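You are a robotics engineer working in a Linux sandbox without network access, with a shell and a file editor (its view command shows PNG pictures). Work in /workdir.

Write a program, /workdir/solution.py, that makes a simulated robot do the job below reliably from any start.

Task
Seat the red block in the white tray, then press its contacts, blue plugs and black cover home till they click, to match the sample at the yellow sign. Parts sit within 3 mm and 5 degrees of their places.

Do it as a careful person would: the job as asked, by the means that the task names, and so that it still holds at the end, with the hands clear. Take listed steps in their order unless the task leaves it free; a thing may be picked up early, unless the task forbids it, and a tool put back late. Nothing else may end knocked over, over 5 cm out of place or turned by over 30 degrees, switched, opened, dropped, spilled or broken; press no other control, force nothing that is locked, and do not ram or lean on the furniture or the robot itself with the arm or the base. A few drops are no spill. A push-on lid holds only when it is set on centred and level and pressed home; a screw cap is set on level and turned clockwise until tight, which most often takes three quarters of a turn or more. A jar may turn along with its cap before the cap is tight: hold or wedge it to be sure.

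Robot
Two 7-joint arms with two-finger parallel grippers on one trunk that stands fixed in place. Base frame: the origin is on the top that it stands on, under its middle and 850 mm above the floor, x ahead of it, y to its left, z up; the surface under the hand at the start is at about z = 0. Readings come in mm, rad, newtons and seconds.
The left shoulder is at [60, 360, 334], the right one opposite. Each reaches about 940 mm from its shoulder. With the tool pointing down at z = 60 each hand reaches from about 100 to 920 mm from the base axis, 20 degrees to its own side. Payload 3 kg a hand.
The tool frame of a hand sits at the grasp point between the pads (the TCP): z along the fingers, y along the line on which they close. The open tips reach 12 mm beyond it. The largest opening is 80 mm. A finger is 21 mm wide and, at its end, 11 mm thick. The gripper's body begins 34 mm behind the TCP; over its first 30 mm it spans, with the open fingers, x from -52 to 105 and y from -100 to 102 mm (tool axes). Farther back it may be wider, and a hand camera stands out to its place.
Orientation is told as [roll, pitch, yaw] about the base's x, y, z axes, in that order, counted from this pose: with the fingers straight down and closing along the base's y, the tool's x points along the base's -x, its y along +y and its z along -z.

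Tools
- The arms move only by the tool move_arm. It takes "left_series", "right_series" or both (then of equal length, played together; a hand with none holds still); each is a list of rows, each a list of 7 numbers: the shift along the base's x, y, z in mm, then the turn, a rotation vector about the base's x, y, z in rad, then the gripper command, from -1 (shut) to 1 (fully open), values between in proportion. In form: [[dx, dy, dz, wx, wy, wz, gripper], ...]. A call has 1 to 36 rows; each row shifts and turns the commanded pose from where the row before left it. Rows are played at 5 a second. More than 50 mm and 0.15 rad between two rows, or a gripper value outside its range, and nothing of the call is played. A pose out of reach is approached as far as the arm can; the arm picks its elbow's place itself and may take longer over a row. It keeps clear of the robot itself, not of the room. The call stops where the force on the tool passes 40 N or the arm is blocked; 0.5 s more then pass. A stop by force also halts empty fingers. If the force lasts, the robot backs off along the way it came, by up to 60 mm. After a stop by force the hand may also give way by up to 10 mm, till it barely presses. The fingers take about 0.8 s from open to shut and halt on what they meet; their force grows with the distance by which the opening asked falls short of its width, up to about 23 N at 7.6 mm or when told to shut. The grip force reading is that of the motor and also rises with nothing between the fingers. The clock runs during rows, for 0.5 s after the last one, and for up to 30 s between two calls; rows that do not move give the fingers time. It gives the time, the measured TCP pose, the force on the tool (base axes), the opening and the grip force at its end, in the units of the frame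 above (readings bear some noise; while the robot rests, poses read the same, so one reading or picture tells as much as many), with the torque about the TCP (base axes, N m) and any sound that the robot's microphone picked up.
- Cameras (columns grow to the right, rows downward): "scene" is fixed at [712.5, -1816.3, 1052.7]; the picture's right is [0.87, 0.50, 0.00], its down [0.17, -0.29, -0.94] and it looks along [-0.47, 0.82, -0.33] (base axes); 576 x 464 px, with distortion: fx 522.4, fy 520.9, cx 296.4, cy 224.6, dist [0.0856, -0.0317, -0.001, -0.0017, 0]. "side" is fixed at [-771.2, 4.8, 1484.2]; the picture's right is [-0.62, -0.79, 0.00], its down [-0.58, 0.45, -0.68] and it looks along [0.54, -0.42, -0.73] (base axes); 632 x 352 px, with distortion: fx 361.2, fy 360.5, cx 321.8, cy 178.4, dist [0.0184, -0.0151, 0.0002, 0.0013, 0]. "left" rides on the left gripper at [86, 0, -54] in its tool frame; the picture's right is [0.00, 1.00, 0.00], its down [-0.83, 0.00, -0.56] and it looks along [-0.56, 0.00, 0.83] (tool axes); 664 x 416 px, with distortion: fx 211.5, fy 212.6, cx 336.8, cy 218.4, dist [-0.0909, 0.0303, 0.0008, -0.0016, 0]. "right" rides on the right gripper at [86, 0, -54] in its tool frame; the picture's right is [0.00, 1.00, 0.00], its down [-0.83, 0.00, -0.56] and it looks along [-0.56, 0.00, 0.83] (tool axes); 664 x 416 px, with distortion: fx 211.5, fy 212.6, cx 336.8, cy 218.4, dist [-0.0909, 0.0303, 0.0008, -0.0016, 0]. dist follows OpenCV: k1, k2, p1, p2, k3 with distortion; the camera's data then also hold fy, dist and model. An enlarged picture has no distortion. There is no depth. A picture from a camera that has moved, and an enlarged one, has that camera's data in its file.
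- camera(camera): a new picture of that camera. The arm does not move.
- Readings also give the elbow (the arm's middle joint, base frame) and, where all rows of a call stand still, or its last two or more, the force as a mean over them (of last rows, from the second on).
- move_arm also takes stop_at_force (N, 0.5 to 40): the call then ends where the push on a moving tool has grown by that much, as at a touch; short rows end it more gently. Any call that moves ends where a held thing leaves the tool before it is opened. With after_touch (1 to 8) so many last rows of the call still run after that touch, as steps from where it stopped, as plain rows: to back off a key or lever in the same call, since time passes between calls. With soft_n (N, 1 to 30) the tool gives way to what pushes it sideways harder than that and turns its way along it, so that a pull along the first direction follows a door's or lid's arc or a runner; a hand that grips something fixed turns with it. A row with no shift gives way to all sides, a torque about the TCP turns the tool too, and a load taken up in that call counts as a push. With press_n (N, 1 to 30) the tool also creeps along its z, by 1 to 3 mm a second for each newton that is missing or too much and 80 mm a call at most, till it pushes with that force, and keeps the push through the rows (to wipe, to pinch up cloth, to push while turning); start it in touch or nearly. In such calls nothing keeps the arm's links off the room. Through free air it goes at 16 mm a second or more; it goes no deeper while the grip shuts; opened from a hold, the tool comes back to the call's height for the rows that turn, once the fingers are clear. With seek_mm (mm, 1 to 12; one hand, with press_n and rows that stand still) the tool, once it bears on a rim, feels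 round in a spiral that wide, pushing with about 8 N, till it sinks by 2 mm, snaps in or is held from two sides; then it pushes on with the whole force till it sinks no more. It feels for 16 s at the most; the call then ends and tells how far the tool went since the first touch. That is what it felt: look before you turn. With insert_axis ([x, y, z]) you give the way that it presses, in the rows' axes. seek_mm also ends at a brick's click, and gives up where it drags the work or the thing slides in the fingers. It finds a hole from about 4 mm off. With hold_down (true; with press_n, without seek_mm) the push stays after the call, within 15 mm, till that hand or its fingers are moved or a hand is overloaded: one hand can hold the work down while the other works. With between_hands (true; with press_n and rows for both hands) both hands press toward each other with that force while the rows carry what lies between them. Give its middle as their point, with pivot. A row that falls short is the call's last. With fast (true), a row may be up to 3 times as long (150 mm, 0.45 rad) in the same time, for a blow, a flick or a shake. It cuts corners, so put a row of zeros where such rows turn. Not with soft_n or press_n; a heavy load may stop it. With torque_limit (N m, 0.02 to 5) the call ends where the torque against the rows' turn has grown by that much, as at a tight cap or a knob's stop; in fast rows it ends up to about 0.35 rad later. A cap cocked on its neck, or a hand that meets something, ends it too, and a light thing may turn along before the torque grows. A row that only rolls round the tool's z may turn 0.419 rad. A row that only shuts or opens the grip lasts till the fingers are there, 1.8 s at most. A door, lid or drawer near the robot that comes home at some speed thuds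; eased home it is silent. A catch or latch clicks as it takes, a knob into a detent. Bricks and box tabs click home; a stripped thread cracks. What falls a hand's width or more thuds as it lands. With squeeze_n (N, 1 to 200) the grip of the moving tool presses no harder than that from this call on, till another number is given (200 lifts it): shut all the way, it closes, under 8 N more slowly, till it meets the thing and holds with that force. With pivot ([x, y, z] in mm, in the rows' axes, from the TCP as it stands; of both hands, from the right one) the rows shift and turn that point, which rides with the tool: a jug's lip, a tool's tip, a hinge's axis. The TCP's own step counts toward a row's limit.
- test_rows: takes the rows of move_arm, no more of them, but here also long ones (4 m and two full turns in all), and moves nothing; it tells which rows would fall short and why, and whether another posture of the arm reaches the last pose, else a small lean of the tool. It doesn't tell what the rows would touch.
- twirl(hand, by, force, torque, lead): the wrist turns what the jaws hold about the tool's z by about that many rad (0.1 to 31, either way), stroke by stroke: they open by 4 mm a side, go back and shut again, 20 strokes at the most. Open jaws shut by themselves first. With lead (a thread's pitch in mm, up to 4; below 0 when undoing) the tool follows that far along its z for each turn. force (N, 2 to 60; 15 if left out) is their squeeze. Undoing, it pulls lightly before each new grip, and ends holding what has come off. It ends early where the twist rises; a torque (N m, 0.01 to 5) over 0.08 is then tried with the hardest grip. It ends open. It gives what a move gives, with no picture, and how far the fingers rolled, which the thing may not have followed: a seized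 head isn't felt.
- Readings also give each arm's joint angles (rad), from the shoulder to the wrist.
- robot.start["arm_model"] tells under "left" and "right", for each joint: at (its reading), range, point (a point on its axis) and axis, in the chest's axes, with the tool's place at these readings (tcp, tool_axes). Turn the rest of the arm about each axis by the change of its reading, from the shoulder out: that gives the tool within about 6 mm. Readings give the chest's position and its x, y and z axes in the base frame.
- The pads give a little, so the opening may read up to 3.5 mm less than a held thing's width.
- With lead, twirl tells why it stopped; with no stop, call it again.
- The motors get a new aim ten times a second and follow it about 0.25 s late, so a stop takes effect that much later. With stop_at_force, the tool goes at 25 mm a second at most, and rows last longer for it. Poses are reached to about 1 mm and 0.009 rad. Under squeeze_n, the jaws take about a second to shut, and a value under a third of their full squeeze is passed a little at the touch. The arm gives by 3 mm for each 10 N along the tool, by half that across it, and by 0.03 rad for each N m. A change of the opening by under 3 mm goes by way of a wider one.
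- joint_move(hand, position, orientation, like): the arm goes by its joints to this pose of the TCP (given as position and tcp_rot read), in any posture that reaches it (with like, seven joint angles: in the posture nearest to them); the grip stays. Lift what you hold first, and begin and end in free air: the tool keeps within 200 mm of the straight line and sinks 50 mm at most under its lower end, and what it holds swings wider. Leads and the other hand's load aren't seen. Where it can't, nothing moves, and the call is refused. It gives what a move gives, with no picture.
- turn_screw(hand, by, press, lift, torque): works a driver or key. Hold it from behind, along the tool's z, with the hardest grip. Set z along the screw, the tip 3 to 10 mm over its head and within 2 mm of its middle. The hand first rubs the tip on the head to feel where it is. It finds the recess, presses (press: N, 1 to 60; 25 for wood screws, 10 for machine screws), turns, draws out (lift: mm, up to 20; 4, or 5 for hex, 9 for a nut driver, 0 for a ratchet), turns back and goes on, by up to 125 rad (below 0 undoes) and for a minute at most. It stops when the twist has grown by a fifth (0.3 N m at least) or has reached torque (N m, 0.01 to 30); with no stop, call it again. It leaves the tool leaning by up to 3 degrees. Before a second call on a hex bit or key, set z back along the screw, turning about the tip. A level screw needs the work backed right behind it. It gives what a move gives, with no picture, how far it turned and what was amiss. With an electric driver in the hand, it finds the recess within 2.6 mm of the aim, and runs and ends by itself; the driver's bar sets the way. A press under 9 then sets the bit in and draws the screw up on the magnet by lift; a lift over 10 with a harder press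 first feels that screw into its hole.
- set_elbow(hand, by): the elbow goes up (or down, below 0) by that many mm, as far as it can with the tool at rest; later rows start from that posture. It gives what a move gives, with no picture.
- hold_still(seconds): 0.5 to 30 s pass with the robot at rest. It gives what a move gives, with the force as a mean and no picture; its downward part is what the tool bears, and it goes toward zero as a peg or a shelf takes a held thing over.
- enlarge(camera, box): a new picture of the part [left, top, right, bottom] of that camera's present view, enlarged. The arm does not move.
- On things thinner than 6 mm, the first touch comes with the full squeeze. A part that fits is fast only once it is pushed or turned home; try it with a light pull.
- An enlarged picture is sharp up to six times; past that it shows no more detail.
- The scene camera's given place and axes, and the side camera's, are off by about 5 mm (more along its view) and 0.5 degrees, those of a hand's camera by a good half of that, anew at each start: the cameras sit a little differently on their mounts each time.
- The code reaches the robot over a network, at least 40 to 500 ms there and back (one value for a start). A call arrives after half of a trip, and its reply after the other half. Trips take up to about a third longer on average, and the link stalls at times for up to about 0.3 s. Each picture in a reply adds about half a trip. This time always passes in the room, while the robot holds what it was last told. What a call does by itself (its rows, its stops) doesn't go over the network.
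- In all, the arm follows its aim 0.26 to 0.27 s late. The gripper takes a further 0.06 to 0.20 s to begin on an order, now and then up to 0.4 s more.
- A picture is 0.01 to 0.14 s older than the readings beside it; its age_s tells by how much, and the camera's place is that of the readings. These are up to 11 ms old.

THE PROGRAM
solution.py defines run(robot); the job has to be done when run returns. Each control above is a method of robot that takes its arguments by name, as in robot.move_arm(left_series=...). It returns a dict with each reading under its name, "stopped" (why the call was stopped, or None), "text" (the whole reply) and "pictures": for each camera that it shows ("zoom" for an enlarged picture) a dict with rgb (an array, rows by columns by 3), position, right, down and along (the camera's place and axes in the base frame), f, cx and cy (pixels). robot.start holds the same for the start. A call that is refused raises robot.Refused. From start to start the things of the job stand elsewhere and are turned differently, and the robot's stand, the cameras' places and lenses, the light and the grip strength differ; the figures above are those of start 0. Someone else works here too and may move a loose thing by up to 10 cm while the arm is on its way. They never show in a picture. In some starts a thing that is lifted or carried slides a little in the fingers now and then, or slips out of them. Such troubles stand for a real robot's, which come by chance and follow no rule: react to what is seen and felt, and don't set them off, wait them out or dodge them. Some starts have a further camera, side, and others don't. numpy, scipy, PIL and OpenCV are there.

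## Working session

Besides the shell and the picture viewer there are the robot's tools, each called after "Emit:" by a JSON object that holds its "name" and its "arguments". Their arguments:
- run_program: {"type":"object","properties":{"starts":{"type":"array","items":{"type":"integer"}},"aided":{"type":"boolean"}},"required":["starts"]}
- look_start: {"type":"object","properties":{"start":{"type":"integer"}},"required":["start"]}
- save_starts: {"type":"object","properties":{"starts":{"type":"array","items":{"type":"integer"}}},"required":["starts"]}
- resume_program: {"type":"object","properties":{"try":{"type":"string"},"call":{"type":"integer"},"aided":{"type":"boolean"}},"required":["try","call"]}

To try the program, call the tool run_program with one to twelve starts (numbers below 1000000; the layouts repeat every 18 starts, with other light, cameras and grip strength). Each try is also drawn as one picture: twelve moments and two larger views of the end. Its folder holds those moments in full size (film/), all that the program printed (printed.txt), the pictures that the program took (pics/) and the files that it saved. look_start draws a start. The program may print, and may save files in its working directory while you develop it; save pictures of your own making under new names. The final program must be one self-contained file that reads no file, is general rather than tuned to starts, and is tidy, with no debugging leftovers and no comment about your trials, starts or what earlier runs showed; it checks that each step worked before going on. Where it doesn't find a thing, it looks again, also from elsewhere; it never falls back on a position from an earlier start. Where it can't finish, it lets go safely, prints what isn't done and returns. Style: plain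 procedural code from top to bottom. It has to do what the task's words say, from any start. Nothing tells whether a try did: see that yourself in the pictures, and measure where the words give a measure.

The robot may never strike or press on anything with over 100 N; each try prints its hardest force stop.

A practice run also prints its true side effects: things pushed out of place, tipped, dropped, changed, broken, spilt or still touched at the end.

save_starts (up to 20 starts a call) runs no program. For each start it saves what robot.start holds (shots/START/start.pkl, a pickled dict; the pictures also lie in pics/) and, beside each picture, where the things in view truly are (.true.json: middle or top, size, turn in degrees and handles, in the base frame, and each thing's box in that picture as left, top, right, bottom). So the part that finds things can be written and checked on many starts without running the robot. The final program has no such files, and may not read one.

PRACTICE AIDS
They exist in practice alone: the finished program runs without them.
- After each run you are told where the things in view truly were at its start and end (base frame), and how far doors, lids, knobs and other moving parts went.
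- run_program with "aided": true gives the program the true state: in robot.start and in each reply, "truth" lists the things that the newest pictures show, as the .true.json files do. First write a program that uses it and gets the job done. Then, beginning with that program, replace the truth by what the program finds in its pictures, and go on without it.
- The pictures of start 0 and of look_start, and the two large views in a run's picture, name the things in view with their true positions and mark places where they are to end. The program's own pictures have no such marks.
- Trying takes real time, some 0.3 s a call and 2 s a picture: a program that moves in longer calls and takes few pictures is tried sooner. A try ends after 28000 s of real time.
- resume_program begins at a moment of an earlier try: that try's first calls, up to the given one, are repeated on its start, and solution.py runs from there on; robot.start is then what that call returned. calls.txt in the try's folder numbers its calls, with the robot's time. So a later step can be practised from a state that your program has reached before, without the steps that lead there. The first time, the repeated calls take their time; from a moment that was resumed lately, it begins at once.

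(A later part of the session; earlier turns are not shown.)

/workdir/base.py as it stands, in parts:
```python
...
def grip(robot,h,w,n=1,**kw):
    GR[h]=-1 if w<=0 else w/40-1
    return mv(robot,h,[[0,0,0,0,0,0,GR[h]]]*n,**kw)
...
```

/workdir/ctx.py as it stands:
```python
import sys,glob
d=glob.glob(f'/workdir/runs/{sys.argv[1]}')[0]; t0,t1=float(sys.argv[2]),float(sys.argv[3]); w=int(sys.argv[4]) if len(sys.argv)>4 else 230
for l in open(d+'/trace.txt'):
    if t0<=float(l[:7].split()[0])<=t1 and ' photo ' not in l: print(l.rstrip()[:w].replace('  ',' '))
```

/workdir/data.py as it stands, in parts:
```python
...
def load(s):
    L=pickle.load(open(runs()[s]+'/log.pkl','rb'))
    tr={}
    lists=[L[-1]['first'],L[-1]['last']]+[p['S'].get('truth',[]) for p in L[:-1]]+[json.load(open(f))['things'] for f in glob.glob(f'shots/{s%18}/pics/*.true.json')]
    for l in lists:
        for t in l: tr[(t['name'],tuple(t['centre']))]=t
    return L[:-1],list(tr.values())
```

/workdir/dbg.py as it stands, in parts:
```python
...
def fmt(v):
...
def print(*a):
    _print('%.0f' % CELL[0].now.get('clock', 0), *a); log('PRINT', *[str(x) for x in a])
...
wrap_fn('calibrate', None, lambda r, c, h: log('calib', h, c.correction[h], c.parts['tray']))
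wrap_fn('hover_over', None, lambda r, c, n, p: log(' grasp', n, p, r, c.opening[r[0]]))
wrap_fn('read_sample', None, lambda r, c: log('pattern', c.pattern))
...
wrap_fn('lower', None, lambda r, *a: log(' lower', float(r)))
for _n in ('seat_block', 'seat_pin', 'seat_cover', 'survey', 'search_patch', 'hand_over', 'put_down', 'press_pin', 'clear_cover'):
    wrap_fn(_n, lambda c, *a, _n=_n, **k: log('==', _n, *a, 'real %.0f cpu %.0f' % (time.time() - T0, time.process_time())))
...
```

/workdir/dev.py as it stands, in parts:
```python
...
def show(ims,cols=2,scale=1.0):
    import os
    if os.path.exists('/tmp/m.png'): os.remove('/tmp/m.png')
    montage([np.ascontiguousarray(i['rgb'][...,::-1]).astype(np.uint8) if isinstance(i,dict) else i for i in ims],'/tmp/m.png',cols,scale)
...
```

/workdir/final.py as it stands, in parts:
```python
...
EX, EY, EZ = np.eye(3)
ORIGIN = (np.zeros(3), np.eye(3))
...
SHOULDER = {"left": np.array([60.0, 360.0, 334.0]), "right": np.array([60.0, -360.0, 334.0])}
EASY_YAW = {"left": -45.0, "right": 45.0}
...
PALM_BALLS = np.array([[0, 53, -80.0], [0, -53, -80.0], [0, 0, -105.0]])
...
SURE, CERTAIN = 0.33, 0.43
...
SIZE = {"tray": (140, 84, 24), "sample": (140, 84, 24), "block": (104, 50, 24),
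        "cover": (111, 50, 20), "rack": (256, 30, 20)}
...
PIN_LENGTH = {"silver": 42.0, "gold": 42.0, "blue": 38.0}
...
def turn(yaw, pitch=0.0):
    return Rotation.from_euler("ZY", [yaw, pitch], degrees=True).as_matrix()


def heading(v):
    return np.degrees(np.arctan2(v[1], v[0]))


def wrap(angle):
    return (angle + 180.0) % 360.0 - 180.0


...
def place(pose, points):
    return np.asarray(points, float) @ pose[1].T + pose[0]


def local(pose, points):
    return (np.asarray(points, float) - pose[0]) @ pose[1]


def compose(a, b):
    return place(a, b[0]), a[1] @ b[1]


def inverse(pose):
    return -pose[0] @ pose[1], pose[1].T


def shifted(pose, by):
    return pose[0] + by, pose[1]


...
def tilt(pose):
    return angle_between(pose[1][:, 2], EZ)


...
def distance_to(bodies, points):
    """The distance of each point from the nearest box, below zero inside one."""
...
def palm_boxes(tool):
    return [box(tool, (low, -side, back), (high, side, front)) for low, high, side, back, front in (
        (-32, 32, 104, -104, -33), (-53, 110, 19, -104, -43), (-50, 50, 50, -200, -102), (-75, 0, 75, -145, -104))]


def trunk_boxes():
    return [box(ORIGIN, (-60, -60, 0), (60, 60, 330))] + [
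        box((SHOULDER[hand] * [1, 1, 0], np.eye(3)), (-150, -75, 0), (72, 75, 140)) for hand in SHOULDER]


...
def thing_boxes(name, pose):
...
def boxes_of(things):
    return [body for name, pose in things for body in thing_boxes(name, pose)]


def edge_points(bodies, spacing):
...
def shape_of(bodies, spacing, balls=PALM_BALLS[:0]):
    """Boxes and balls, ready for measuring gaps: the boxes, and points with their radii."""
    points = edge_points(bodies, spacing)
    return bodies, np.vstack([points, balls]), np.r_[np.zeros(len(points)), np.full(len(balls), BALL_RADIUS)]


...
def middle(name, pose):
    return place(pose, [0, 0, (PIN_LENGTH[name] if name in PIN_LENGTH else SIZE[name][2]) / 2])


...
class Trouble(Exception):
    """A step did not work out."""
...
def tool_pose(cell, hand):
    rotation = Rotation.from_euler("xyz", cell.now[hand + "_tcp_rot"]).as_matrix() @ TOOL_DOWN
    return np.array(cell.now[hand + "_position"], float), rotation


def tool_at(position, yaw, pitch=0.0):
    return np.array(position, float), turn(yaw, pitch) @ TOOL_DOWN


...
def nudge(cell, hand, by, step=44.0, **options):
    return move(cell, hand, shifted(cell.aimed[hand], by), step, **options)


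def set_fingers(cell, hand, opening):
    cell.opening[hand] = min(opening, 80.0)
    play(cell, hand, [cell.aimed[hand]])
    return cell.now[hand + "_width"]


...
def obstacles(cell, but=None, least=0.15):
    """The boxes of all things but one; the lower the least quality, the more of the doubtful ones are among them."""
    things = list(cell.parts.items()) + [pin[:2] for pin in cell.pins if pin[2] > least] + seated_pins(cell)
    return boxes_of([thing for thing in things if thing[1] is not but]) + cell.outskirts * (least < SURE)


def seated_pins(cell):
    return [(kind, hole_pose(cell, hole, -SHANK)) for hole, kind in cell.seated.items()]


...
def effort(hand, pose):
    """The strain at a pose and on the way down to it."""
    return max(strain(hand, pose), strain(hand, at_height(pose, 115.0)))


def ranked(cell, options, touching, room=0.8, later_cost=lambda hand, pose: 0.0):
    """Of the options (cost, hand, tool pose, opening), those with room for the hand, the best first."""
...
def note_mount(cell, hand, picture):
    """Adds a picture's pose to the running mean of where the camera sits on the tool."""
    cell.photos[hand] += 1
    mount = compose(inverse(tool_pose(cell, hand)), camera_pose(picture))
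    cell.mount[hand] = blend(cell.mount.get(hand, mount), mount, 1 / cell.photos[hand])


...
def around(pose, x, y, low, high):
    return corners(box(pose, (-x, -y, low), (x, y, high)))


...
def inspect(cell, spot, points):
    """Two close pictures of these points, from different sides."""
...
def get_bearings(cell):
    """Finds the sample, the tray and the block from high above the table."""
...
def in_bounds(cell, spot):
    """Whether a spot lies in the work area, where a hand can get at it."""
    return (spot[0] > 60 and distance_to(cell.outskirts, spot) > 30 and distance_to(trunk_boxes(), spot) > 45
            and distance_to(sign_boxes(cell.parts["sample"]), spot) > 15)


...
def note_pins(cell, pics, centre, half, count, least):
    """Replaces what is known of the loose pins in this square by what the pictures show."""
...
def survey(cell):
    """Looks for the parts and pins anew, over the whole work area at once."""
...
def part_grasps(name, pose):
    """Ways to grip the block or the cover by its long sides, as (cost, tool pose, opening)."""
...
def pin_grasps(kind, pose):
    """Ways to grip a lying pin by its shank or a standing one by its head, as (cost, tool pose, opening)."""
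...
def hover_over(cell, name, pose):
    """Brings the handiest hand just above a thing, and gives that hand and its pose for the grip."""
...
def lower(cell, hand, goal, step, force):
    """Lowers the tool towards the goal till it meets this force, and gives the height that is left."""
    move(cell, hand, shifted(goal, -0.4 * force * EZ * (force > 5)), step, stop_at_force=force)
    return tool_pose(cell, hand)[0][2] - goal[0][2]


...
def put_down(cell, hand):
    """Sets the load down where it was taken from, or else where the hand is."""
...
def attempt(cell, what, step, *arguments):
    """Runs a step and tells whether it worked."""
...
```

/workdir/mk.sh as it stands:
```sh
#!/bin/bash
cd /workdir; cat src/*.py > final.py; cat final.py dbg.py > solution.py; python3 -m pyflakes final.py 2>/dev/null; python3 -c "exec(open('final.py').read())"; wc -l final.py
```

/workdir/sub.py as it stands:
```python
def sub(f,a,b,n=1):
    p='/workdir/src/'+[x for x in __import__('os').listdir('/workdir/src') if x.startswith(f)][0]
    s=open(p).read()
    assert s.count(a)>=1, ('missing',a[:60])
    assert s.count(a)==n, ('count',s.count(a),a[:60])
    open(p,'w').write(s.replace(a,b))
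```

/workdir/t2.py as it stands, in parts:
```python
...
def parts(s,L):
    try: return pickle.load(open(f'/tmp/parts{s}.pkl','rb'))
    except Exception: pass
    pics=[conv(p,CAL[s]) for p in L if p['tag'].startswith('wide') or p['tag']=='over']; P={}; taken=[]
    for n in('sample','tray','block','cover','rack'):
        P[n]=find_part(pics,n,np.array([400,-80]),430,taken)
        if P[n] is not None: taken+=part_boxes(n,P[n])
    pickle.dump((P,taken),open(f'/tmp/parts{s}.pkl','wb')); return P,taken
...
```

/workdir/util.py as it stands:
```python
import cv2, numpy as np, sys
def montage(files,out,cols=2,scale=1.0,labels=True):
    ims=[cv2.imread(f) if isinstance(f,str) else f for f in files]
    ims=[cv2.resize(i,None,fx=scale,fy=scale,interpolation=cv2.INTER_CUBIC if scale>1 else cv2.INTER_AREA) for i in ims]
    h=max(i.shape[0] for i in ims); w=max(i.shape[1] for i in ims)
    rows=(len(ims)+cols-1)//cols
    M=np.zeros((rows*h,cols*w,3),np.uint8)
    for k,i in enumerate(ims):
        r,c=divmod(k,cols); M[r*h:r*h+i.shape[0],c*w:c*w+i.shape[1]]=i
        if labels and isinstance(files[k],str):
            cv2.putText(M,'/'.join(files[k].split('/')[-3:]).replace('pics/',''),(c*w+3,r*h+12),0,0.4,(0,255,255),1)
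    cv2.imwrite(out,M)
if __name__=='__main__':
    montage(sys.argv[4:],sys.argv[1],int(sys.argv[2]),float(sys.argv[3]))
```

```bash
cd /workdir && python3 - <<'E'
from dev import *
ims=[cv2.imread('runs/027_start382/film/'+f) for f in ('00_0s.png','05_163s.png','06_197s.png','07_250s.png')]
print(ims[0].shape); show(ims,2,1.0)
E
python3 ctx.py 027_start382 197.3 230 200 | grep -v noway; python3 ctx.py 026_start292 225 260 200 | grep -v noway; python3 ctx.py 026_start292 513 535 200 | grep -v noway;  grep -E "grasp" runs/027_start{364,400}/trace.txt | cut -c1-170
```

```text
(400, 640, 3)
 197.3  play r 18 <566.2 -563.8 419.1|22.7 -0.1 0.1> err [ 1.2 1.2 -0.9] F [-0.4 -0.2 0.1] w 59.10 e-5 [ 119. -389. 653.] ['stops so far: 1']
 208.2  play l 29 <176.2 -259.6 65.2|-119.9 -11.9 0.0> err [0.5 1.4 0.2] F [-0.2 -0.2 0.9] w 22.20 e56 [160. 130. 542.] ['stops so far: 1']
 208.2 grasp silver <176.9 -261.3 0.1|0.0 -1.3 -0.2> [left,<176.4 -261.2 36.0|-120.0 -12.0 0.0>] 22
 210.5  play l 4 4.0 <177.1 -261.2 36.5|-119.9 -11.9 0.0> err [0.1 0.1 0.5] F [ 0.2 -0.6 0. ] w 22.20 e59 [165. 118. 524.] ['stops so far: 1']
 211.5  play l 1 <177.2 -261.1 36.2|-119.9 -11.9 0.0> err [0.2 0.2 0. ] F [ 0.2 0.9 -0.2] w 6.90 e59 [165. 118. 524.] ['stops so far: 1']
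 211.5 closed <7.3 0.0 35.3|-0.0 11.9 0.0> 6.90
 212.7  play l 9 <177.2 -261.1 36.3|-119.9 -11.9 0.0> err [-212.6 -33.1 -78.1] F [ 0.  0.2 -0.5] w 6.90 e59 [165. 118. 524.] ['stops so far: 1']
 215.5  play l 9 <390.4 -227.5 112.3|-88.0 -12.1 0.0> err [ 0.6 0.5 -2.1] F [ 0.4 -0.5 0.2] w 6.90 e30 [207. 159. 548.] ['stops so far: 1']
 215.5 base pic29 <351.2 -233.0 14.4|167.8 -0.0 -0.0> 0.79
 217.7  play l 5 4.0 <390.4 -228.2 81.2|-88.1 -12.1 0.1> err [-0.1 0.4 0.7] F [ 0.2 0.1 -0.7] w 6.80 e21 [205. 145. 534.] ['stops so far: 1']
 217.7 lower 0.73
 220.1  play l 9 7.0 <390.2 -228.5 66.2|-88.1 -11.9 0.0> err [-0.3 0.1 1.5] F [0.2 1.2 2.2] w 6.80 e24 [211. 141. 522.] ['stops so far: 1']
 220.1 lower -1.27
 222.3  play l 7 16.0 <390.3 -229.5 59.4|-88.1 -12.3 0.0> err [-0.2 -0.9 9.3] F [ 0.2 -0.8 0.3] w 6.80 e29 [217. 139. 520.] ['heard: snap', 'stops so far: 1', 'stopped in row 7 (left hand): the for
 222.3 lower 2.93
 223.3  play l 1 <390.3 -229.6 59.3|-88.1 -11.6 -0.1> err [ 0. -0.1 -0.1] F [ 0.3 0.3 -0.4] w 12.70 e26 [215. 138. 519.] ['stops so far: 1']
 224.2  play l 1 <389.4 -228.5 98.7|-88.1 -11.6 -0.1> err [-0.9 1. -0.7] F [ 0.3 1. -0.2] w 12.70 e24 [204. 152. 540.] ['stops so far: 1']
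 224.2 == seat_pin 1 gold real 593 cpu 78
 227.2  play l 6 <207.7 -81.4 141.7|-105.3 0.0 0.5> err [-0.3 0.6 0.6] F [ 0.4 -0.9 -0.3] w 12.70 e10 [106. 254. 640.] ['stops so far: 1']
 228.6  play l 27 <370.5 -236.2 145.2|-8.8 0.1 0.2> err [-1. -0.7 -0.8] F [ 0.3 -0.6 0.2] w 80.30 e-13 [161. 137. 548.]
 232.8  play l 13 <347.1 -260.0 126.9|-98.7 -0.1 -0.1> err [-0.9 0.2 -0.3] F [0.6 0.2 0.2] w 80.30 e25 [191. 136. 532.]
 235.1  play l 5 <324.1 -268.4 206.9|-128.9 15.0 -0.1> err [0.2 0.6 0.7] F [ 0.7 -0.3 -0.5] w 80.30 e11 [168. 131. 543.]
 235.1 find_part [pic34] tray <352.5 -235.1 3.4|167.3 -0.0 -0.0> 0.69
 235.1 find_part [pic35] tray <350.6 -232.0 2.1|167.5 0.0 0.0> 0.47
 235.1 find_part [pic36] tray <352.3 -230.1 4.2|166.7 0.0 0.0> 0.58
 235.1 find_part [pic37] tray <352.8 -233.2 2.5|167.6 -0.0 0.0> 0.61
 235.1 calib left <-1.2 -0.3 5.6|-0.1 0.1 0.1> <350.9 -233.2 0.0|167.5 0.0 0.0>
 243.7  play l 7 <176.9 -260.9 64.6|-134.7 -12.3 0.1> err [-1. -0.2 -1.1] F [ 0.4 0.1 -1. ] w 22.00 e79 [184. 132. 536.] ['the left forearm leant on something, up to 7 N']
 243.7 grasp silver <177.1 -262.2 0.8|-0.0 0.8 -1.6> [left,<177.5 -261.5 36.7|-135.0 -12.0 0.0>] 22
 245.9  play l 4 4.0 <177.5 -261.2 36.7|-134.7 -12.3 0.0> err [-0. 0. 0.] F [ 0.  0.8 -0.1] w 22.00 e81 [188. 122. 516.]
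 247.1  play l 1 <177.4 -261.3 36.7|-135.2 -12.3 0.0> err [-0.1 -0.1 0. ] F [ 0.2 0.6 -0.7] w 6.80 e81 [188. 120. 518.]
 247.1 closed <7.4 0.0 34.8|0.0 12.3 -0.0> 6.80
 250.7  play l 11 <390.2 -228.3 113.1|-117.1 -12.3 0.4> err [-0.5 0.4 -0. ] F [-0.6 1.1 -0.5] w 6.80 e62 [234. 177. 535.]
 250.7 base pic39 <350.3 -235.0 13.7|167.5 -0.0 0.0> 0.75
 253.4  play l 5 4.0 <389.0 -230.4 79.3|-117.0 -12.4 -0.2> err [-0.7 0.4 0.1] F [ 0.2 0.7 -0.4] w 6.80 e63 [242. 162. 521.]
 253.4 lower 0.09
 255.2  play l 8 7.0 <390.2 -230.9 75.5|-117.0 -12.3 -0.2> err [ 0.5 -0.1 12.1] F [-0.1 0.7 -0.1] w 6.80 e67 [247. 163. 517.] ['stopped in row 5 (left hand): the force on the tool changed by as much
 255.2 lower 9.29
 513.7  play r 9 <564.6 -566.4 419.7|22.9 0.2 0.4> err [-0.4 -1.4 -0.3] F [ 0.3 -0.3 -0.2] w 21.70 e-1 [ 121. -386. 653.]
 530.0  play l 32 <249.7 -347.1 66.3|-150.0 -12.0 -0.1> err [-1.3 -1.1 0.9] F [-0.4 0.3 0.3] w 21.80 e132 [261. 119. 423.]
 530.0 grasp silver <250.0 -345.2 0.5|0.0 1.1 0.9> [left,<250.5 -345.6 36.4|-150.0 -12.0 -0.0>] 22
 532.4  play l 4 4.0 <250.8 -345.4 37.1|-150.0 -12.0 -0.1> err [0.4 0.5 0.7] F [-0.2 -0.1 -0.4] w 21.80 e132 [263. 116. 404.]
 533.6  play l 1 <251.1 -345.3 37.0|-149.9 -12.1 -0.1> err [0.5 0.4 0.3] F [-0.1 -0.2 0.4] w 6.70 e132 [263. 116. 404.]
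 533.6 closed <7.1 0.0 36.4|0.0 12.0 0.0> 6.70
runs/027_start364/trace.txt: 118.7  grasp block <345.9 -446.8 -0.3|77.2 -0.0 -0.0> [right,<345.9 -446.8 22.2|-102.8 0.0 0.0>] 68
runs/027_start364/trace.txt: 161.2  grasp silver <249.0 -343.1 0.4|-0.0 0.8 -0.5> [right,<249.3 -342.8 38.3|15.0 36.0 -0.0>] 22
runs/027_start364/trace.txt: 224.0  grasp gold <148.7 -69.6 -0.6|0.0 -0.2 0.0> [left,<148.6 -69.7 33.4|-120.0 0.0 0.0>] 22
runs/027_start364/trace.txt: 279.5  grasp silver <176.6 -261.2 0.7|-0.0 -1.2 -0.2> [left,<176.0 -261.0 36.6|-120.0 -12.0 -0.0>] 22
runs/027_start364/trace.txt: 319.8  grasp silver <393.9 -350.0 0.4|-0.0 -0.3 0.9> [right,<393.8 -350.4 36.3|135.0 -12.0 -0.0>] 22
runs/027_start364/trace.txt: 356.2  grasp silver <203.6 -165.8 7.3|-77.7 79.2 -70.1> [left,<199.7 -165.2 14.1|172.7 0.0 0.0>] 24
runs/027_start364/trace.txt: 412.1  grasp silver <203.0 -166.3 5.3|-84.6 79.6 -76.2> [left,<199.1 -165.7 13.3|171.8 0.0 0.0>] 24
runs/027_start364/trace.txt: 478.9  grasp gold <266.4 -114.9 -0.2|-0.0 0.0 0.1> [left,<266.5 -115.0 33.8|180.0 -0.0 -0.0>] 22
runs/027_start364/trace.txt: 506.4  grasp blue <193.8 -92.6 -0.1|0.0 -0.4 -0.2> [left,<193.6 -92.4 33.4|165.0 0.0 0.0>] 22
runs/027_start364/trace.txt: 536.8  grasp blue <169.4 -12.2 -0.3|0.0 -1.1 -0.7> [left,<168.9 -11.9 35.1|-105.0 12.0 0.0>] 22
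runs/027_start364/trace.txt: 603.5  grasp cover <352.0 -123.7 -0.7|30.3 0.0 0.0> [left,<372.7 -111.6 16.3|-149.7 -0.0 -0.0>] 68
runs/027_start400/trace.txt: 122.5  grasp block <345.5 -446.8 -0.3|77.1 0.0 -0.0> [right,<345.5 -446.8 22.2|-102.9 -0.0 0.0>] 68
runs/027_start400/trace.txt: 201.5  grasp silver <175.6 -261.3 0.7|-0.0 0.2 -1.0> [left,<175.7 -260.8 36.6|-135.0 -12.0 0.0>] 22
runs/027_start400/trace.txt: 243.2  grasp gold <148.6 -69.5 -0.2|-0.0 -0.3 0.3> [left,<148.4 -69.6 35.8|-150.0 -12.0 -0.0>] 22
runs/027_start400/trace.txt: 283.3  grasp silver <248.0 -341.8 -0.0|0.0 0.9 0.8> [right,<248.5 -342.2 37.9|15.0 36.0 0.0>] 22
runs/027_start400/trace.txt: 324.2  grasp silver <203.4 -165.0 8.0|-64.8 77.8 -57.8> [left,<199.4 -164.6 14.5|173.6 0.0 0.0>] 24
runs/027_start400/trace.txt: 381.1  grasp silver <393.5 -351.3 0.5|0.0 0.1 -1.4> [right,<393.5 -350.6 36.4|150.0 -12.0 -0.0>] 22
runs/027_start400/trace.txt: 424.2  grasp gold <266.1 -114.5 -0.8|-0.0 -0.4 0.5> [right,<265.9 -114.8 36.5|180.0 -24.0 -0.0>] 22
runs/027_start400/trace.txt: 468.8  grasp blue <193.6 -91.6 -0.4|-0.0 -0.8 1.2> [left,<193.2 -92.1 33.1|-165.0 0.0 -0.0>] 22
runs/027_start400/trace.txt: 501.1  grasp blue <169.8 -12.2 0.5|0.0 -0.7 -0.4> [left,<169.5 -12.1 36.0|-105.0 12.0 0.0>] 22
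runs/027_start400/trace.txt: 544.2  grasp cover <361.7 -62.9 -0.2|26.9 -0.0 -0.0> [left,<361.7 -62.9 16.8|-153.1 0.0 0.0>] 68
```

View /tmp/m.png

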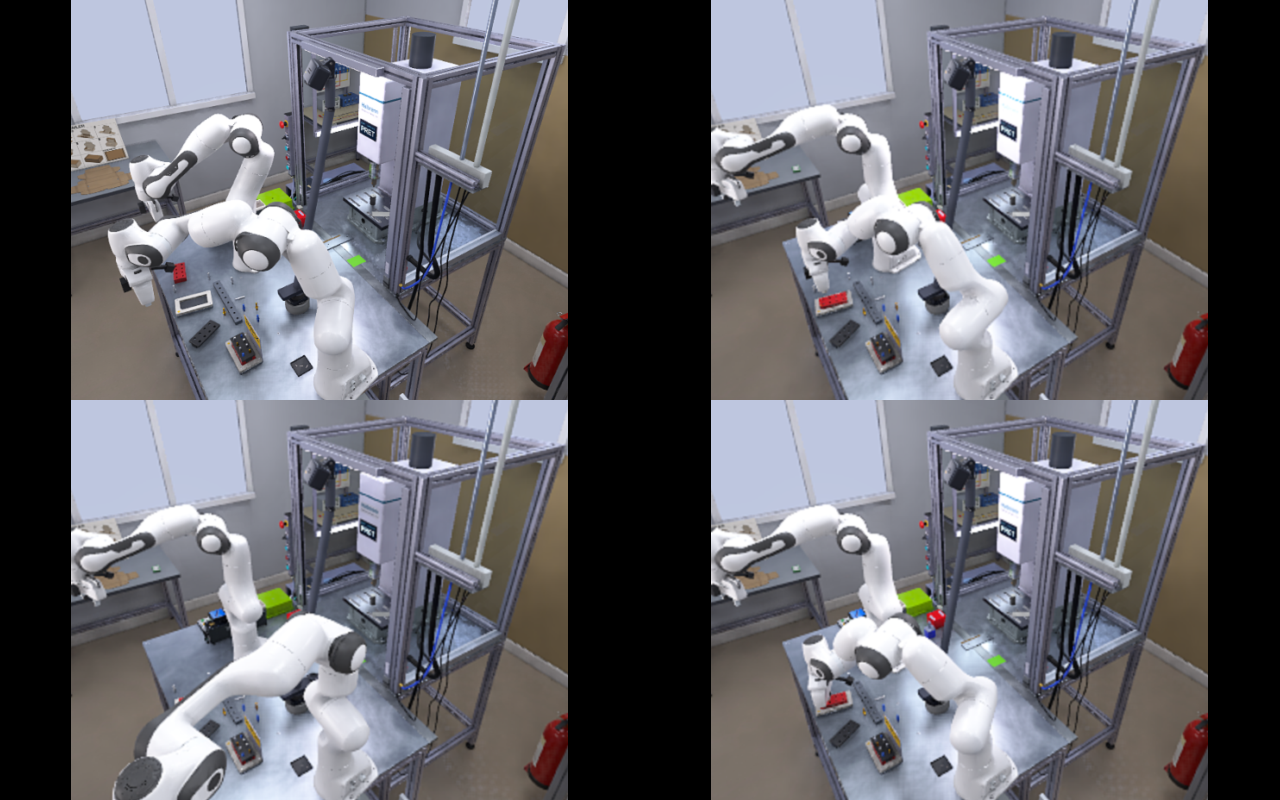

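```bash
cd /workdir && cp -r src src_027 && cat > e17.py <<'E'
from sub import sub
sub('d','''def ranked(cell, options, touching, room=0.8, later_cost=lambda hand, pose: 0.0):
    """Of the options (cost, hand, tool pose, opening), those with room for the hand, the best first."""
    queue, fingers, palm = [], {}, shape_of(palm_boxes(ORIGIN), 8.0, PALM_BALLS)
''','''def ranked(cell, options, touching, room=0.8, later_cost=lambda hand, pose: 0.0):
    """Of the options (cost, hand, tool pose, opening), those with room for the hand, the best first."""
    queue, fingers = [], {}
''')
sub('d','gap(palm, pose, firm) > 1.5 and gap(palm, pose, sure)','gap(PALM, pose, firm) > 1.5 and gap(PALM, pose, sure)')
sub('d','gap(palm, pose, possible)','gap(PALM, pose, possible)')
sub('a','''def gap(shape, pose, obstacles):''','''PALM = shape_of(palm_boxes(ORIGIN), 8.0, PALM_BALLS)


def gap(shape, pose, obstacles):''')
sub('f','spot = place(pose, [0, 0, 4.0])','spot = place(pose, [0, 0, 3.0])')
sub('f','itertools.product(range(0, 360, 15), range(-36, 37, 12), (22, 14))','itertools.product(range(0, 360, 15), (0, -12, 12, -24, 24, -36, 36, -44, 44), (22, 14))')
sub('f','''def seating_cost(cell, hand, held):
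''','''def pinches(kind, pose):
    """Ways to get some hold on a lying pin, across it or by both ends, as (cost, tool pose, opening)."""
    spot, outline = middle(kind, pose), edge_points(thing_boxes(kind, pose), 2.0)
    for yaw, aside in itertools.product(range(0, 360, 15), (0, -0.5, 0.5, -1, 1)):
        tool = tool_at([*spot[:2], max(13.3, spot[2] + 7)], heading(pose[1][:, 2]) + yaw)
        tool = shifted(tool, aside * (6 + 7 * np.cos(np.radians(yaw)) ** 2) * tool[1][:, 0])
        x, y, _ = np.abs(local(tool, outline)).T
        yield 2 * abs(aside) + 2 * abs(np.sin(np.radians(2 * yaw))), tool, 2 * round(y[x < 12].max()) + 6


def easy_to_take(cell, name, pose):
    """Whether there would be room for a plain grip on the block or the cover if it lay at this pose."""
    options = [(cost, hand, tool, opening) for cost, tool, opening in part_grasps(name, pose) if cost < 5 for hand in SHOULDER]
    return any(ranked(cell, options, cell.parts[name]))


def seating_cost(cell, hand, held):
''')
sub('f','''    least = min(effort(hand, compose(seat, inverse(held))) for seat in cell.seats)
''','''    tools = sorted((compose(seat, inverse(held)) for seat in cell.seats), key=lambda tool: effort(hand, tool))
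    least = next((effort(hand, tool) for tool in tools if gap(PALM, tool, boxes_of(seated_pins(cell))) > 1.5), 1.0)
''')
sub('f','''def hover_over(cell, name, pose):
    """Brings the handiest hand just above a thing, and gives that hand and its pose for the grip."""
    grasps = pin_grasps(name, pose) if name in PIN_LENGTH else part_grasps(name, pose)
''','''def hover_over(cell, name, pose, grasps, later_cost=lambda hand, tool: 0.0):
    """Brings the handiest hand just above a thing, and gives that hand and its pose for one of these grasps."""
''')
sub('f','''    for hand, tool, opening in ranked(cell, options, pose, 0.8,
                                      lambda hand, tool: seating_cost(cell, hand, compose(inverse(tool), pose))):
''','''    for hand, tool, opening in ranked(cell, options, pose, 0.8, later_cost):
''')
sub('f','''    raise Trouble("there is no room to take it")


def take(cell, name, pose, pics):
    """Grips a thing that these pictures show, after a last look at it, and gives the hand that holds it."""
    hand, tool = hover_over(cell, name, pose)
''','''    raise NoRoom("there was no room to take it")


def open_spot(cell, hand, near):
    """A roomy place in the work area that this hand reaches with ease, not far from the given one."""
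    spots = place(cell.area, [[x, y, 0] for x in range(-140, 41, 15) for y in range(-240, 241, 15)])
    tall = boxes_of([("sample", cell.parts["sample"])] + seated_pins(cell)) + trunk_boxes()
    room = np.minimum(distance_to(obstacles(cell), spots), 0.45 * distance_to(tall, spots)).clip(0, 55)
    awkward = [effort(hand, tool_at(spot, heading(spot - SHOULDER[hand]) + EASY_YAW[hand])) > 0.85 for spot in spots]
    return spots[np.argmax(room - np.linalg.norm(spots - near, axis=1) / 20 - 50 * np.array(awkward))]


def lift_out(cell, kind, pose):
    """Carries a lying pin, held in any way, to where there is room for a proper grip."""
    hand, tool = hover_over(cell, kind, pose, pinches(kind, pose))
    cell.pins, cell.lost = [pin for pin in cell.pins if pin[1] is not pose], pose[0]
    if lower(cell, hand, tool, 8.0, 4.0) > 3 or set_fingers(cell, hand, 0.0) < 3:
        raise Trouble("the fingers got no hold on it")
    cell.load[hand] = SimpleNamespace(name=kind, pose=compose(inverse(tool_pose(cell, hand)), pose),
                                      width=cell.now[hand + "_width"], home=open_spot(cell, hand, pose[0]))
    put_down(cell, hand)


def drag_out(cell, name, pose):
    """Slides the block or the cover under the shut fingers to where there is room to grip it."""
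    shape, others = shape_of(thing_boxes(name, ORIGIN), 6.0), obstacles(cell, pose, SURE)
    least, outermost = min(gap(shape, pose, others), 4.0) - 1.0, max(local(cell.area, pose[0])[0], 60.0)
    ways = [length * turn(angle) @ EX for length in (30, 60, 90) for angle in range(0, 360, 20)]
    ways = [way for way in ways if local(cell.area, pose[0] + way)[0] < outermost and in_bounds(cell, pose[0] + way)
            and all(gap(shape, shifted(pose, share * way), others) > least for share in np.linspace(0.1, 1, 10))]
    ways.sort(key=lambda way: np.linalg.norm(way) / 3 - gap(shape, shifted(pose, way), others))
    way = next((way for way in ways if easy_to_take(cell, name, shifted(pose, way))), None)
    if way is None:
        raise NoRoom("there is no room to move it")
    top = place(pose, [0, 0, SIZE[name][2]])
    hand, tool = hover_over(cell, name, pose, [(0.0, tool_at(top + 12 * EZ, yaw), 0) for yaw in range(0, 360, 15)],
                            lambda hand, tool: 50 * (gap(PALM, shifted(tool, way), obstacles(cell)) < 3))
    lower(cell, hand, shifted(tool, -3 * EZ), 4.0, 4.0)
    nudge(cell, hand, way, 6.0, press_n=5.0)
    nudge(cell, hand, 35 * EZ)
    cell.parts[name] = shifted(pose, way)


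def take(cell, name, pose, pics):
    """Grips a thing that these pictures show, after a last look at it, and gives the hand that holds it.

    If there is no room for that, the thing is brought into the open for the next attempt.
    """
    try:
        hand, tool = hover_over(cell, name, pose, (pin_grasps if name in PIN_LENGTH else part_grasps)(name, pose),
                                lambda hand, tool: seating_cost(cell, hand, compose(inverse(tool), pose)))
    except NoRoom:
        if name not in PIN_LENGTH:
            drag_out(cell, name, pose)
        elif tilt(pose) > 45:
            lift_out(cell, name, pose)
        raise
''')
sub('d','''def note(cell, reply):''','''class NoRoom(Trouble):
    """The hand cannot get at a thing."""


def note(cell, reply):''')
sub('f','''    """Moves the cover to the place that the block has left, if the seated pins would be in the way of taking it."""
''','''    """Moves the cover to the place that the block has left, if it lies on something or pins would bar taking it later."""
''')
sub('f','''        if "cover" not in cell.parts:
            return
        easy = [(cost, hand, tool, opening)
                for cost, tool, opening in part_grasps("cover", cell.parts["cover"]) if cost < 5 for hand in SHOULDER]
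        if any(ranked(SimpleNamespace(**dict(vars(later), pins=[])), easy, cell.parts["cover"])):
            return
''','''        pose = cell.parts.get("cover")
        if pose is None or pose[0][2] < 2.5 and easy_to_take(SimpleNamespace(**dict(vars(later), pins=[])), "cover", pose):
            return
''')
E
python3 e17.py && sed -i "s/wrap_fn('hover_over', None, lambda r, c, n, p: /wrap_fn('hover_over', None, lambda r, c, n, p, *a: /; s/'press_pin', 'clear_cover')/'press_pin', 'clear_cover', 'lift_out', 'drag_out')/" dbg.py && ./mk.sh
cat > test_rescue.py <<'E'

def truth(cell, word):
    t = cell.robot.camera(camera='scene').get('truth') or []
    t += cell.robot.camera(camera=cell.hand).get('truth') or []
    return [(x['name'], x['centre'], x['yaw'], x['tilt']) for x in t if word(x)][:1]
_pinches = pinches
def _run(robot):
    cell = SimpleNamespace(
        robot=robot, now={}, aimed={}, opening={hand: 80.0 for hand in SHOULDER}, hand="right", load={}, clicks=0,
        mount={}, photos={hand: 0 for hand in SHOULDER}, correction={},
        area=None, outskirts=[], parts={}, pins=[], pattern=[], lost=None, base_doubted=False,
        surveys=0, searches=0, tried=[], in_vain=[], grips=[], misses=0,
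        seats=[], vacated=[], joined=False, seated={}, covered=False)
    note(cell, robot.start)
    for hand in SHOULDER:
        cell.aimed[hand] = tool_pose(cell, hand)
        note_mount(cell, hand, robot.start["pictures"][hand])
    get_bearings(cell); survey(cell)
    for name in ('cover', 'block'):
        print(name, 'before', truth(cell, lambda x: name in x['name']))
        attempt(cell, 'drag', drag_out, name, cell.parts[name])
        print(name, 'expected', fmt(cell.parts[name]), truth(cell, lambda x: name in x['name']))
    for want in (90, 45, 75, 0, 120, 30, 60):
        def pinches_(kind, pose):
            for cost, tool, opening in _pinches(kind, pose):
                a = abs(wrap(heading(-tool[1][:, 0]) - heading(pose[1][:, 2]) - want))
                if min(a, 180 - a) < 3: yield cost, tool, opening
        globals()['pinches'] = pinches_
        lying = truth(cell, lambda x: x['tilt'] > 45 and x['centre'][2] < 15)
        if not lying: print('none lying'); break
        spot = np.array(lying[0][1])
        pics = inspect(cell, spot, around((spot, np.eye(3)), 42, 42, -spot[2], 46 - spot[2]))
        note_pins(cell, pics, spot, 40, 6, SURE)
        for kind, pose, q in list(cell.pins):
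            if tilt(pose) > 45 and np.linalg.norm(middle(kind, pose) - spot) < 10:
                cell.pins.append(('silver', (spot * [1, 1, 0] + [0, 0, -40.0], np.eye(3)), 0.16))
                ok = attempt(cell, 'lift', lift_out, kind, pose)
                print(want, ok, 'from', lying, 'lost', cell.lost, 'w', cell.now[cell.hand + '_width'], truth(cell, lambda x: x['tilt'] > 45 and x['centre'][2] < 15))
                cell.pins.pop()
                break
        else: print('not seen', spot)
E
cat final.py dbg.py test_rescue.py > solution.py
```

```text
1679 final.py
```

Emit:
{"name": "run_program", "arguments": {"starts": [375,364], "aided": true}}

```text
start 375: the program crashed; ended at 83 s after 48 calls; force stops 1, the hardest at 40 N; side effects: none; picture: runs/028_start375/film.png
truly, at the start (base frame, mm): white tray middle [456.0, 52.0, 12.0], turned 140.0 degrees; red block middle [578.0, -87.0, 12.0], turned -147.0 degrees; silver contact middle [461.0, -178.0, 21.0], turned -90.0 degrees; gold contact middle [289.0, -31.0, 6.0], turned 125.0 degrees; silver contact middle [545.0, -36.0, 21.0], turned 41.0 degrees; silver contact middle [391.0, -59.0, 25.0], turned 135.0 degrees; gold contact middle [483.0, -68.0, 21.0], turned -89.0 degrees; black cover middle [345.0, 172.0, 10.0], turned -59.0 degrees; hopper lid middle [539.0, -470.0, 140.0], turned to -0.0 degrees (shut 0.0, open 112.0); contact rack middle [357.0, -25.0, 10.0], turned 135.0 degrees; backlight button middle [653.0, -455.0, 34.0], slid to -0.0 (shut 0.0, open 4.0)
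truly, at the end (base frame, mm): white tray middle [456.0, 52.0, 12.0], turned 140.0 degrees; red block middle [603.0, -87.0, 12.0], turned -148.0 degrees; silver contact middle [461.0, -178.0, 21.0], turned -90.0 degrees; gold contact middle [289.0, -31.0, 6.0], turned 125.0 degrees; silver contact middle [545.0, -36.0, 21.0], turned 41.0 degrees; blue plug middle [319.0, -58.0, 19.0], turned -55.0 degrees; blue plug middle [225.0, 68.0, 19.0], turned 147.0 degrees; silver contact middle [391.0, -59.0, 25.0], turned 135.0 degrees; silver contact middle [322.0, 98.0, 21.0], turned -61.0 degrees; gold contact middle [483.0, -68.0, 21.0], turned -89.0 degrees; black cover middle [325.0, 181.0, 10.0], turned -59.0 degrees; contact rack middle [357.0, -25.0, 10.0], turned 135.0 degrees; backlight button middle [653.0, -455.0, 34.0], slid to -0.0 (shut 0.0, open 4.0); hopper lid middle [539.0, -470.0, 140.0], turned to -0.0 degrees (shut 0.0, open 112.0)
truly, parts that move: hopper lid turns from 0 (shut) to 112 (open) degrees: -0 at the start, -0 to -0 on the way, -0 at the end; backlight button slides from 0 (shut) to 4 (open) mm: -0 at the start, -0 to -0 on the way, -0 at the end
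38 cover before [('black cover', [345.0, 172.0, 10.0], -59.0, 0)]
70 cover expected <317.4 182.2 -1.0|121.1 -0.0 0.0> [('black cover', [325.0, 181.0, 10.0], -59.0, 0)]
70 block before [('red block', [578.0, -87.0, 12.0], -147.0, 0)]
82 block expected <608.1 -86.8 -0.2|-147.6 -0.0 -0.0> [('red block', [603.0, -87.0, 12.0], -148.0, 0)]
real 173 cpu 33 pics 9 clicks 0
Traceback (most recent call last):
  File "solution.py", line 1756, in run
    try: _run(Spy(robot))
         ~~~~^^^^^^^^^^^^
  File "solution.py", line 1787, in _run
    lying = truth(cell, lambda x: x['tilt'] > 45 and x['centre'][2] < 15)
  File "solution.py", line 1763, in truth
    return [(x['name'], x['centre'], x['yaw'], x['tilt']) for x in t if word(x)][:1]
                                                                        ~~~~^^^
  File "solution.py", line 1787, in <lambda>
    lying = truth(cell, lambda x: x['tilt'] > 45 and x['centre'][2] < 15)
                                  ~^^^^^^^^
KeyError: 'tilt'

start 364: the program crashed; ended at 112 s after 54 calls; force stops 1, the hardest at 40 N; side effects: none; picture: runs/028_start364/film.png
truly, at the start (base frame, mm): white tray middle [350.0, -232.0, 12.0], turned 167.0 degrees; red block middle [346.0, -447.0, 12.0], turned 77.0 degrees; silver contact middle [250.0, -343.0, 21.0], turned -62.0 degrees; gold contact middle [149.0, -70.0, 21.0], turned 9.0 degrees; silver contact middle [394.0, -351.0, 21.0], turned -26.0 degrees; blue plug middle [194.0, -92.0, 19.0], turned 66.0 degrees; blue plug middle [170.0, -12.0, 19.0], turned -164.0 degrees; silver contact middle [176.0, -261.0, 21.0], turned 126.0 degrees; silver contact middle [183.0, -163.0, 6.0], turned -94.0 degrees; gold contact middle [267.0, -115.0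, 21.0], turned 86.0 degrees; black cover middle [362.0, -63.0, 10.0], turned 27.0 degrees; hopper lid middle [49.0, -613.0, 140.0], turned to -0.0 degrees (shut 0.0, open 112.0); contact rack middle [235.0, -170.0, 10.0], turned 90.0 degrees; backlight button middle [140.0, -683.0, 34.0], slid to -0.0 (shut 0.0, open 4.0)
truly, at the end (base frame, mm): white tray middle [350.0, -232.0, 12.0], turned 167.0 degrees; red block middle [319.0, -457.0, 12.0], turned 77.0 degrees; silver contact middle [250.0, -343.0, 21.0], turned -62.0 degrees; gold contact middle [149.0, -70.0, 21.0], turned 9.0 degrees; silver contact middle [394.0, -351.0, 21.0], turned -26.0 degrees; blue plug middle [194.0, -92.0, 19.0], turned 66.0 degrees; blue plug middle [170.0, -12.0, 19.0], turned -164.0 degrees; silver contact middle [176.0, -261.0, 21.0], turned 126.0 degrees; silver contact middle [183.0, -163.0, 6.0], turned -94.0 degrees; gold contact middle [267.0, -115.0, 21.0], turned 86.0 degrees; black cover middle [362.0, -62.0, 10.0], turned 27.0 degrees; backlight button middle [140.0, -683.0, 34.0], slid to -0.0 (shut 0.0, open 4.0); contact rack middle [235.0, -170.0, 10.0], turned 90.0 degrees; hopper lid middle [49.0, -613.0, 140.0], turned to -0.0 degrees (shut 0.0, open 112.0); hand press lever middle [444.0, 865.0, 278.0], turned to -0.0 degrees (shut 0.0, open 72.0); hand press ram middle [470.0, 820.0, 153.0], slid to 0.0 (shut 0.0, open 22.0)
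truly, parts that move: hopper lid turns from 0 (shut) to 112 (open) degrees: -0 at the start, -0 to -0 on the way, -0 at the end; backlight button slides from 0 (shut) to 4 (open) mm: -0 at the start, -0 to -0 on the way, -0 at the end; hand press lever turns from 0 (shut) to 72 (open) degrees: -0 at the start, -0 to -0 on the way, -0 at the end; hand press ram slides from 0 (shut) to 22 (open) mm: 0 at the start, 0 to 0 on the way, 0 at the end; steel stud slides from 0 (shut) to 6 (open) mm: 0 at the start, 0 to 0 on the way, 0 at the end
59 cover before [('black cover', [362.0, -63.0, 10.0], 27.0, 0)]
94 cover expected <356.1 -32.9 -0.8|27.0 0.0 0.0> [('black cover', [362.0, -62.0, 10.0], 27.0, 0)]
94 block before [('red block', [346.0, -447.0, 12.0], 77.0, 0)]
110 block expected <317.2 -457.6 -0.6|77.2 -0.0 0.0> [('red block', [319.0, -457.0, 12.0], 77.0, 0)]
real 241 cpu 45 pics 11 clicks 0
Traceback (most recent call last):
  File "solution.py", line 1756, in run
    try: _run(Spy(robot))
         ~~~~^^^^^^^^^^^^
  File "solution.py", line 1787, in _run
    lying = truth(cell, lambda x: x['tilt'] > 45 and x['centre'][2] < 15)
  File "solution.py", line 1763, in truth
    return [(x['name'], x['centre'], x['yaw'], x['tilt']) for x in t if word(x)][:1]
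                                                                        ~~~~^^^
  File "solution.py", line 1787, in <lambda>
    lying = truth(cell, lambda x: x['tilt'] > 45 and x['centre'][2] < 15)
                                  ~^^^^^^^^
KeyError: 'tilt'
```

```bash
cd /workdir && ls && wc -l src/*.py && cat mk.sh && cat test_rescue.py && ls runs | tail -8
```

```text
an1.py
an2.py
an3.py
an4.py
an5.py
base.py
body.py
cal.pkl
ctx.py
data.py
dbg.py
dev.py
e1.py
e10.py
e11.py
e12.py
e13.py
e14.py
e15.py
e16.py
e17.py
e2.py
e3.py
e4.py
e5.py
e6.py
e7.py
e8.py
e9.py
elb.py
final.py
mk.sh
pics
rep.py
runs
shots
solution.py
src
src_022
src_026
src_027
src_v1
src_v2
start0
sub.py
summ.py
t1.py
t10.py
t11.py
t12.py
t13.py
t14.py
t15.py
t16.py
t17.py
t18.py
t19.py
t2.py
t20.py
t21.py
t22.py
t23.py
t24.py
t25.py
t26.py
t27.py
t28.py
t29.py
t3.py
t30.py
t31.py
t4.py
t5.py
t6.py
t7.py
t8.py
t9.py
test_rescue.py
util.py
x1.py
x2.py
x3.py
x4.py
x5.py
x6.py
x7.py
  207 src/a_head.py
  265 src/b_vision.py
  115 src/c_pins.py
  234 src/d_motion.py
  302 src/e_look.py
  556 src/f_skills.py
 1679 total
#!/bin/bash
cd /workdir; cat src/*.py > final.py; cat final.py dbg.py > solution.py; python3 -m pyflakes final.py 2>/dev/null; python3 -c "exec(open('final.py').read())"; wc -l final.py

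def truth(cell, word):
    t = cell.robot.camera(camera='scene').get('truth') or []
    t += cell.robot.camera(camera=cell.hand).get('truth') or []
    return [(x['name'], x['centre'], x['yaw'], x['tilt']) for x in t if word(x)][:1]
_pinches = pinches
def _run(robot):
    cell = SimpleNamespace(
        robot=robot, now={}, aimed={}, opening={hand: 80.0 for hand in SHOULDER}, hand="right", load={}, clicks=0,
        mount={}, photos={hand: 0 for hand in SHOULDER}, correction={},
        area=None, outskirts=[], parts={}, pins=[], pattern=[], lost=None, base_doubted=False,
        surveys=0, searches=0, tried=[], in_vain=[], grips=[], misses=0,
        seats=[], vacated=[], joined=False, seated={}, covered=False)
    note(cell, robot.start)
    for hand in SHOULDER:
        cell.aimed[hand] = tool_pose(cell, hand)
        note_mount(cell, hand, robot.start["pictures"][hand])
    get_bearings(cell); survey(cell)
    for name in ('cover', 'block'):
        print(name, 'before', truth(cell, lambda x: name in x['name']))
        attempt(cell, 'drag', drag_out, name, cell.parts[name])
        print(name, 'expected', fmt(cell.parts[name]), truth(cell, lambda x: name in x['name']))
    for want in (90, 45, 75, 0, 120, 30, 60):
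        def pinches_(kind, pose):
            for cost, tool, opening in _pinches(kind, pose):
                a = abs(wrap(heading(-tool[1][:, 0]) - heading(pose[1][:, 2]) - want))
                if min(a, 180 - a) < 3: yield cost, tool, opening
        globals()['pinches'] = pinches_
        lying = truth(cell, lambda x: x['tilt'] > 45 and x['centre'][2] < 15)
        if not lying: print('none lying'); break
        spot = np.array(lying[0][1])
        pics = inspect(cell, spot, around((spot, np.eye(3)), 42, 42, -spot[2], 46 - spot[2]))
        note_pins(cell, pics, spot, 40, 6, SURE)
        for kind, pose, q in list(cell.pins):
            if tilt(pose) > 45 and np.linalg.norm(middle(kind, pose) - spot) < 10:
                cell.pins.append(('silver', (spot * [1, 1, 0] + [0, 0, -40.0], np.eye(3)), 0.16))
                ok = attempt(cell, 'lift', lift_out, kind, pose)
                print(want, ok, 'from', lying, 'lost', cell.lost, 'w', cell.now[cell.hand + '_width'], truth(cell, lambda x: x['tilt'] > 45 and x['centre'][2] < 15))
                cell.pins.pop()
                break
        else: print('not seen', spot)
027_start374
027_start375
027_start377
027_start382
027_start393
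027_start400
028_start364
028_start375
```

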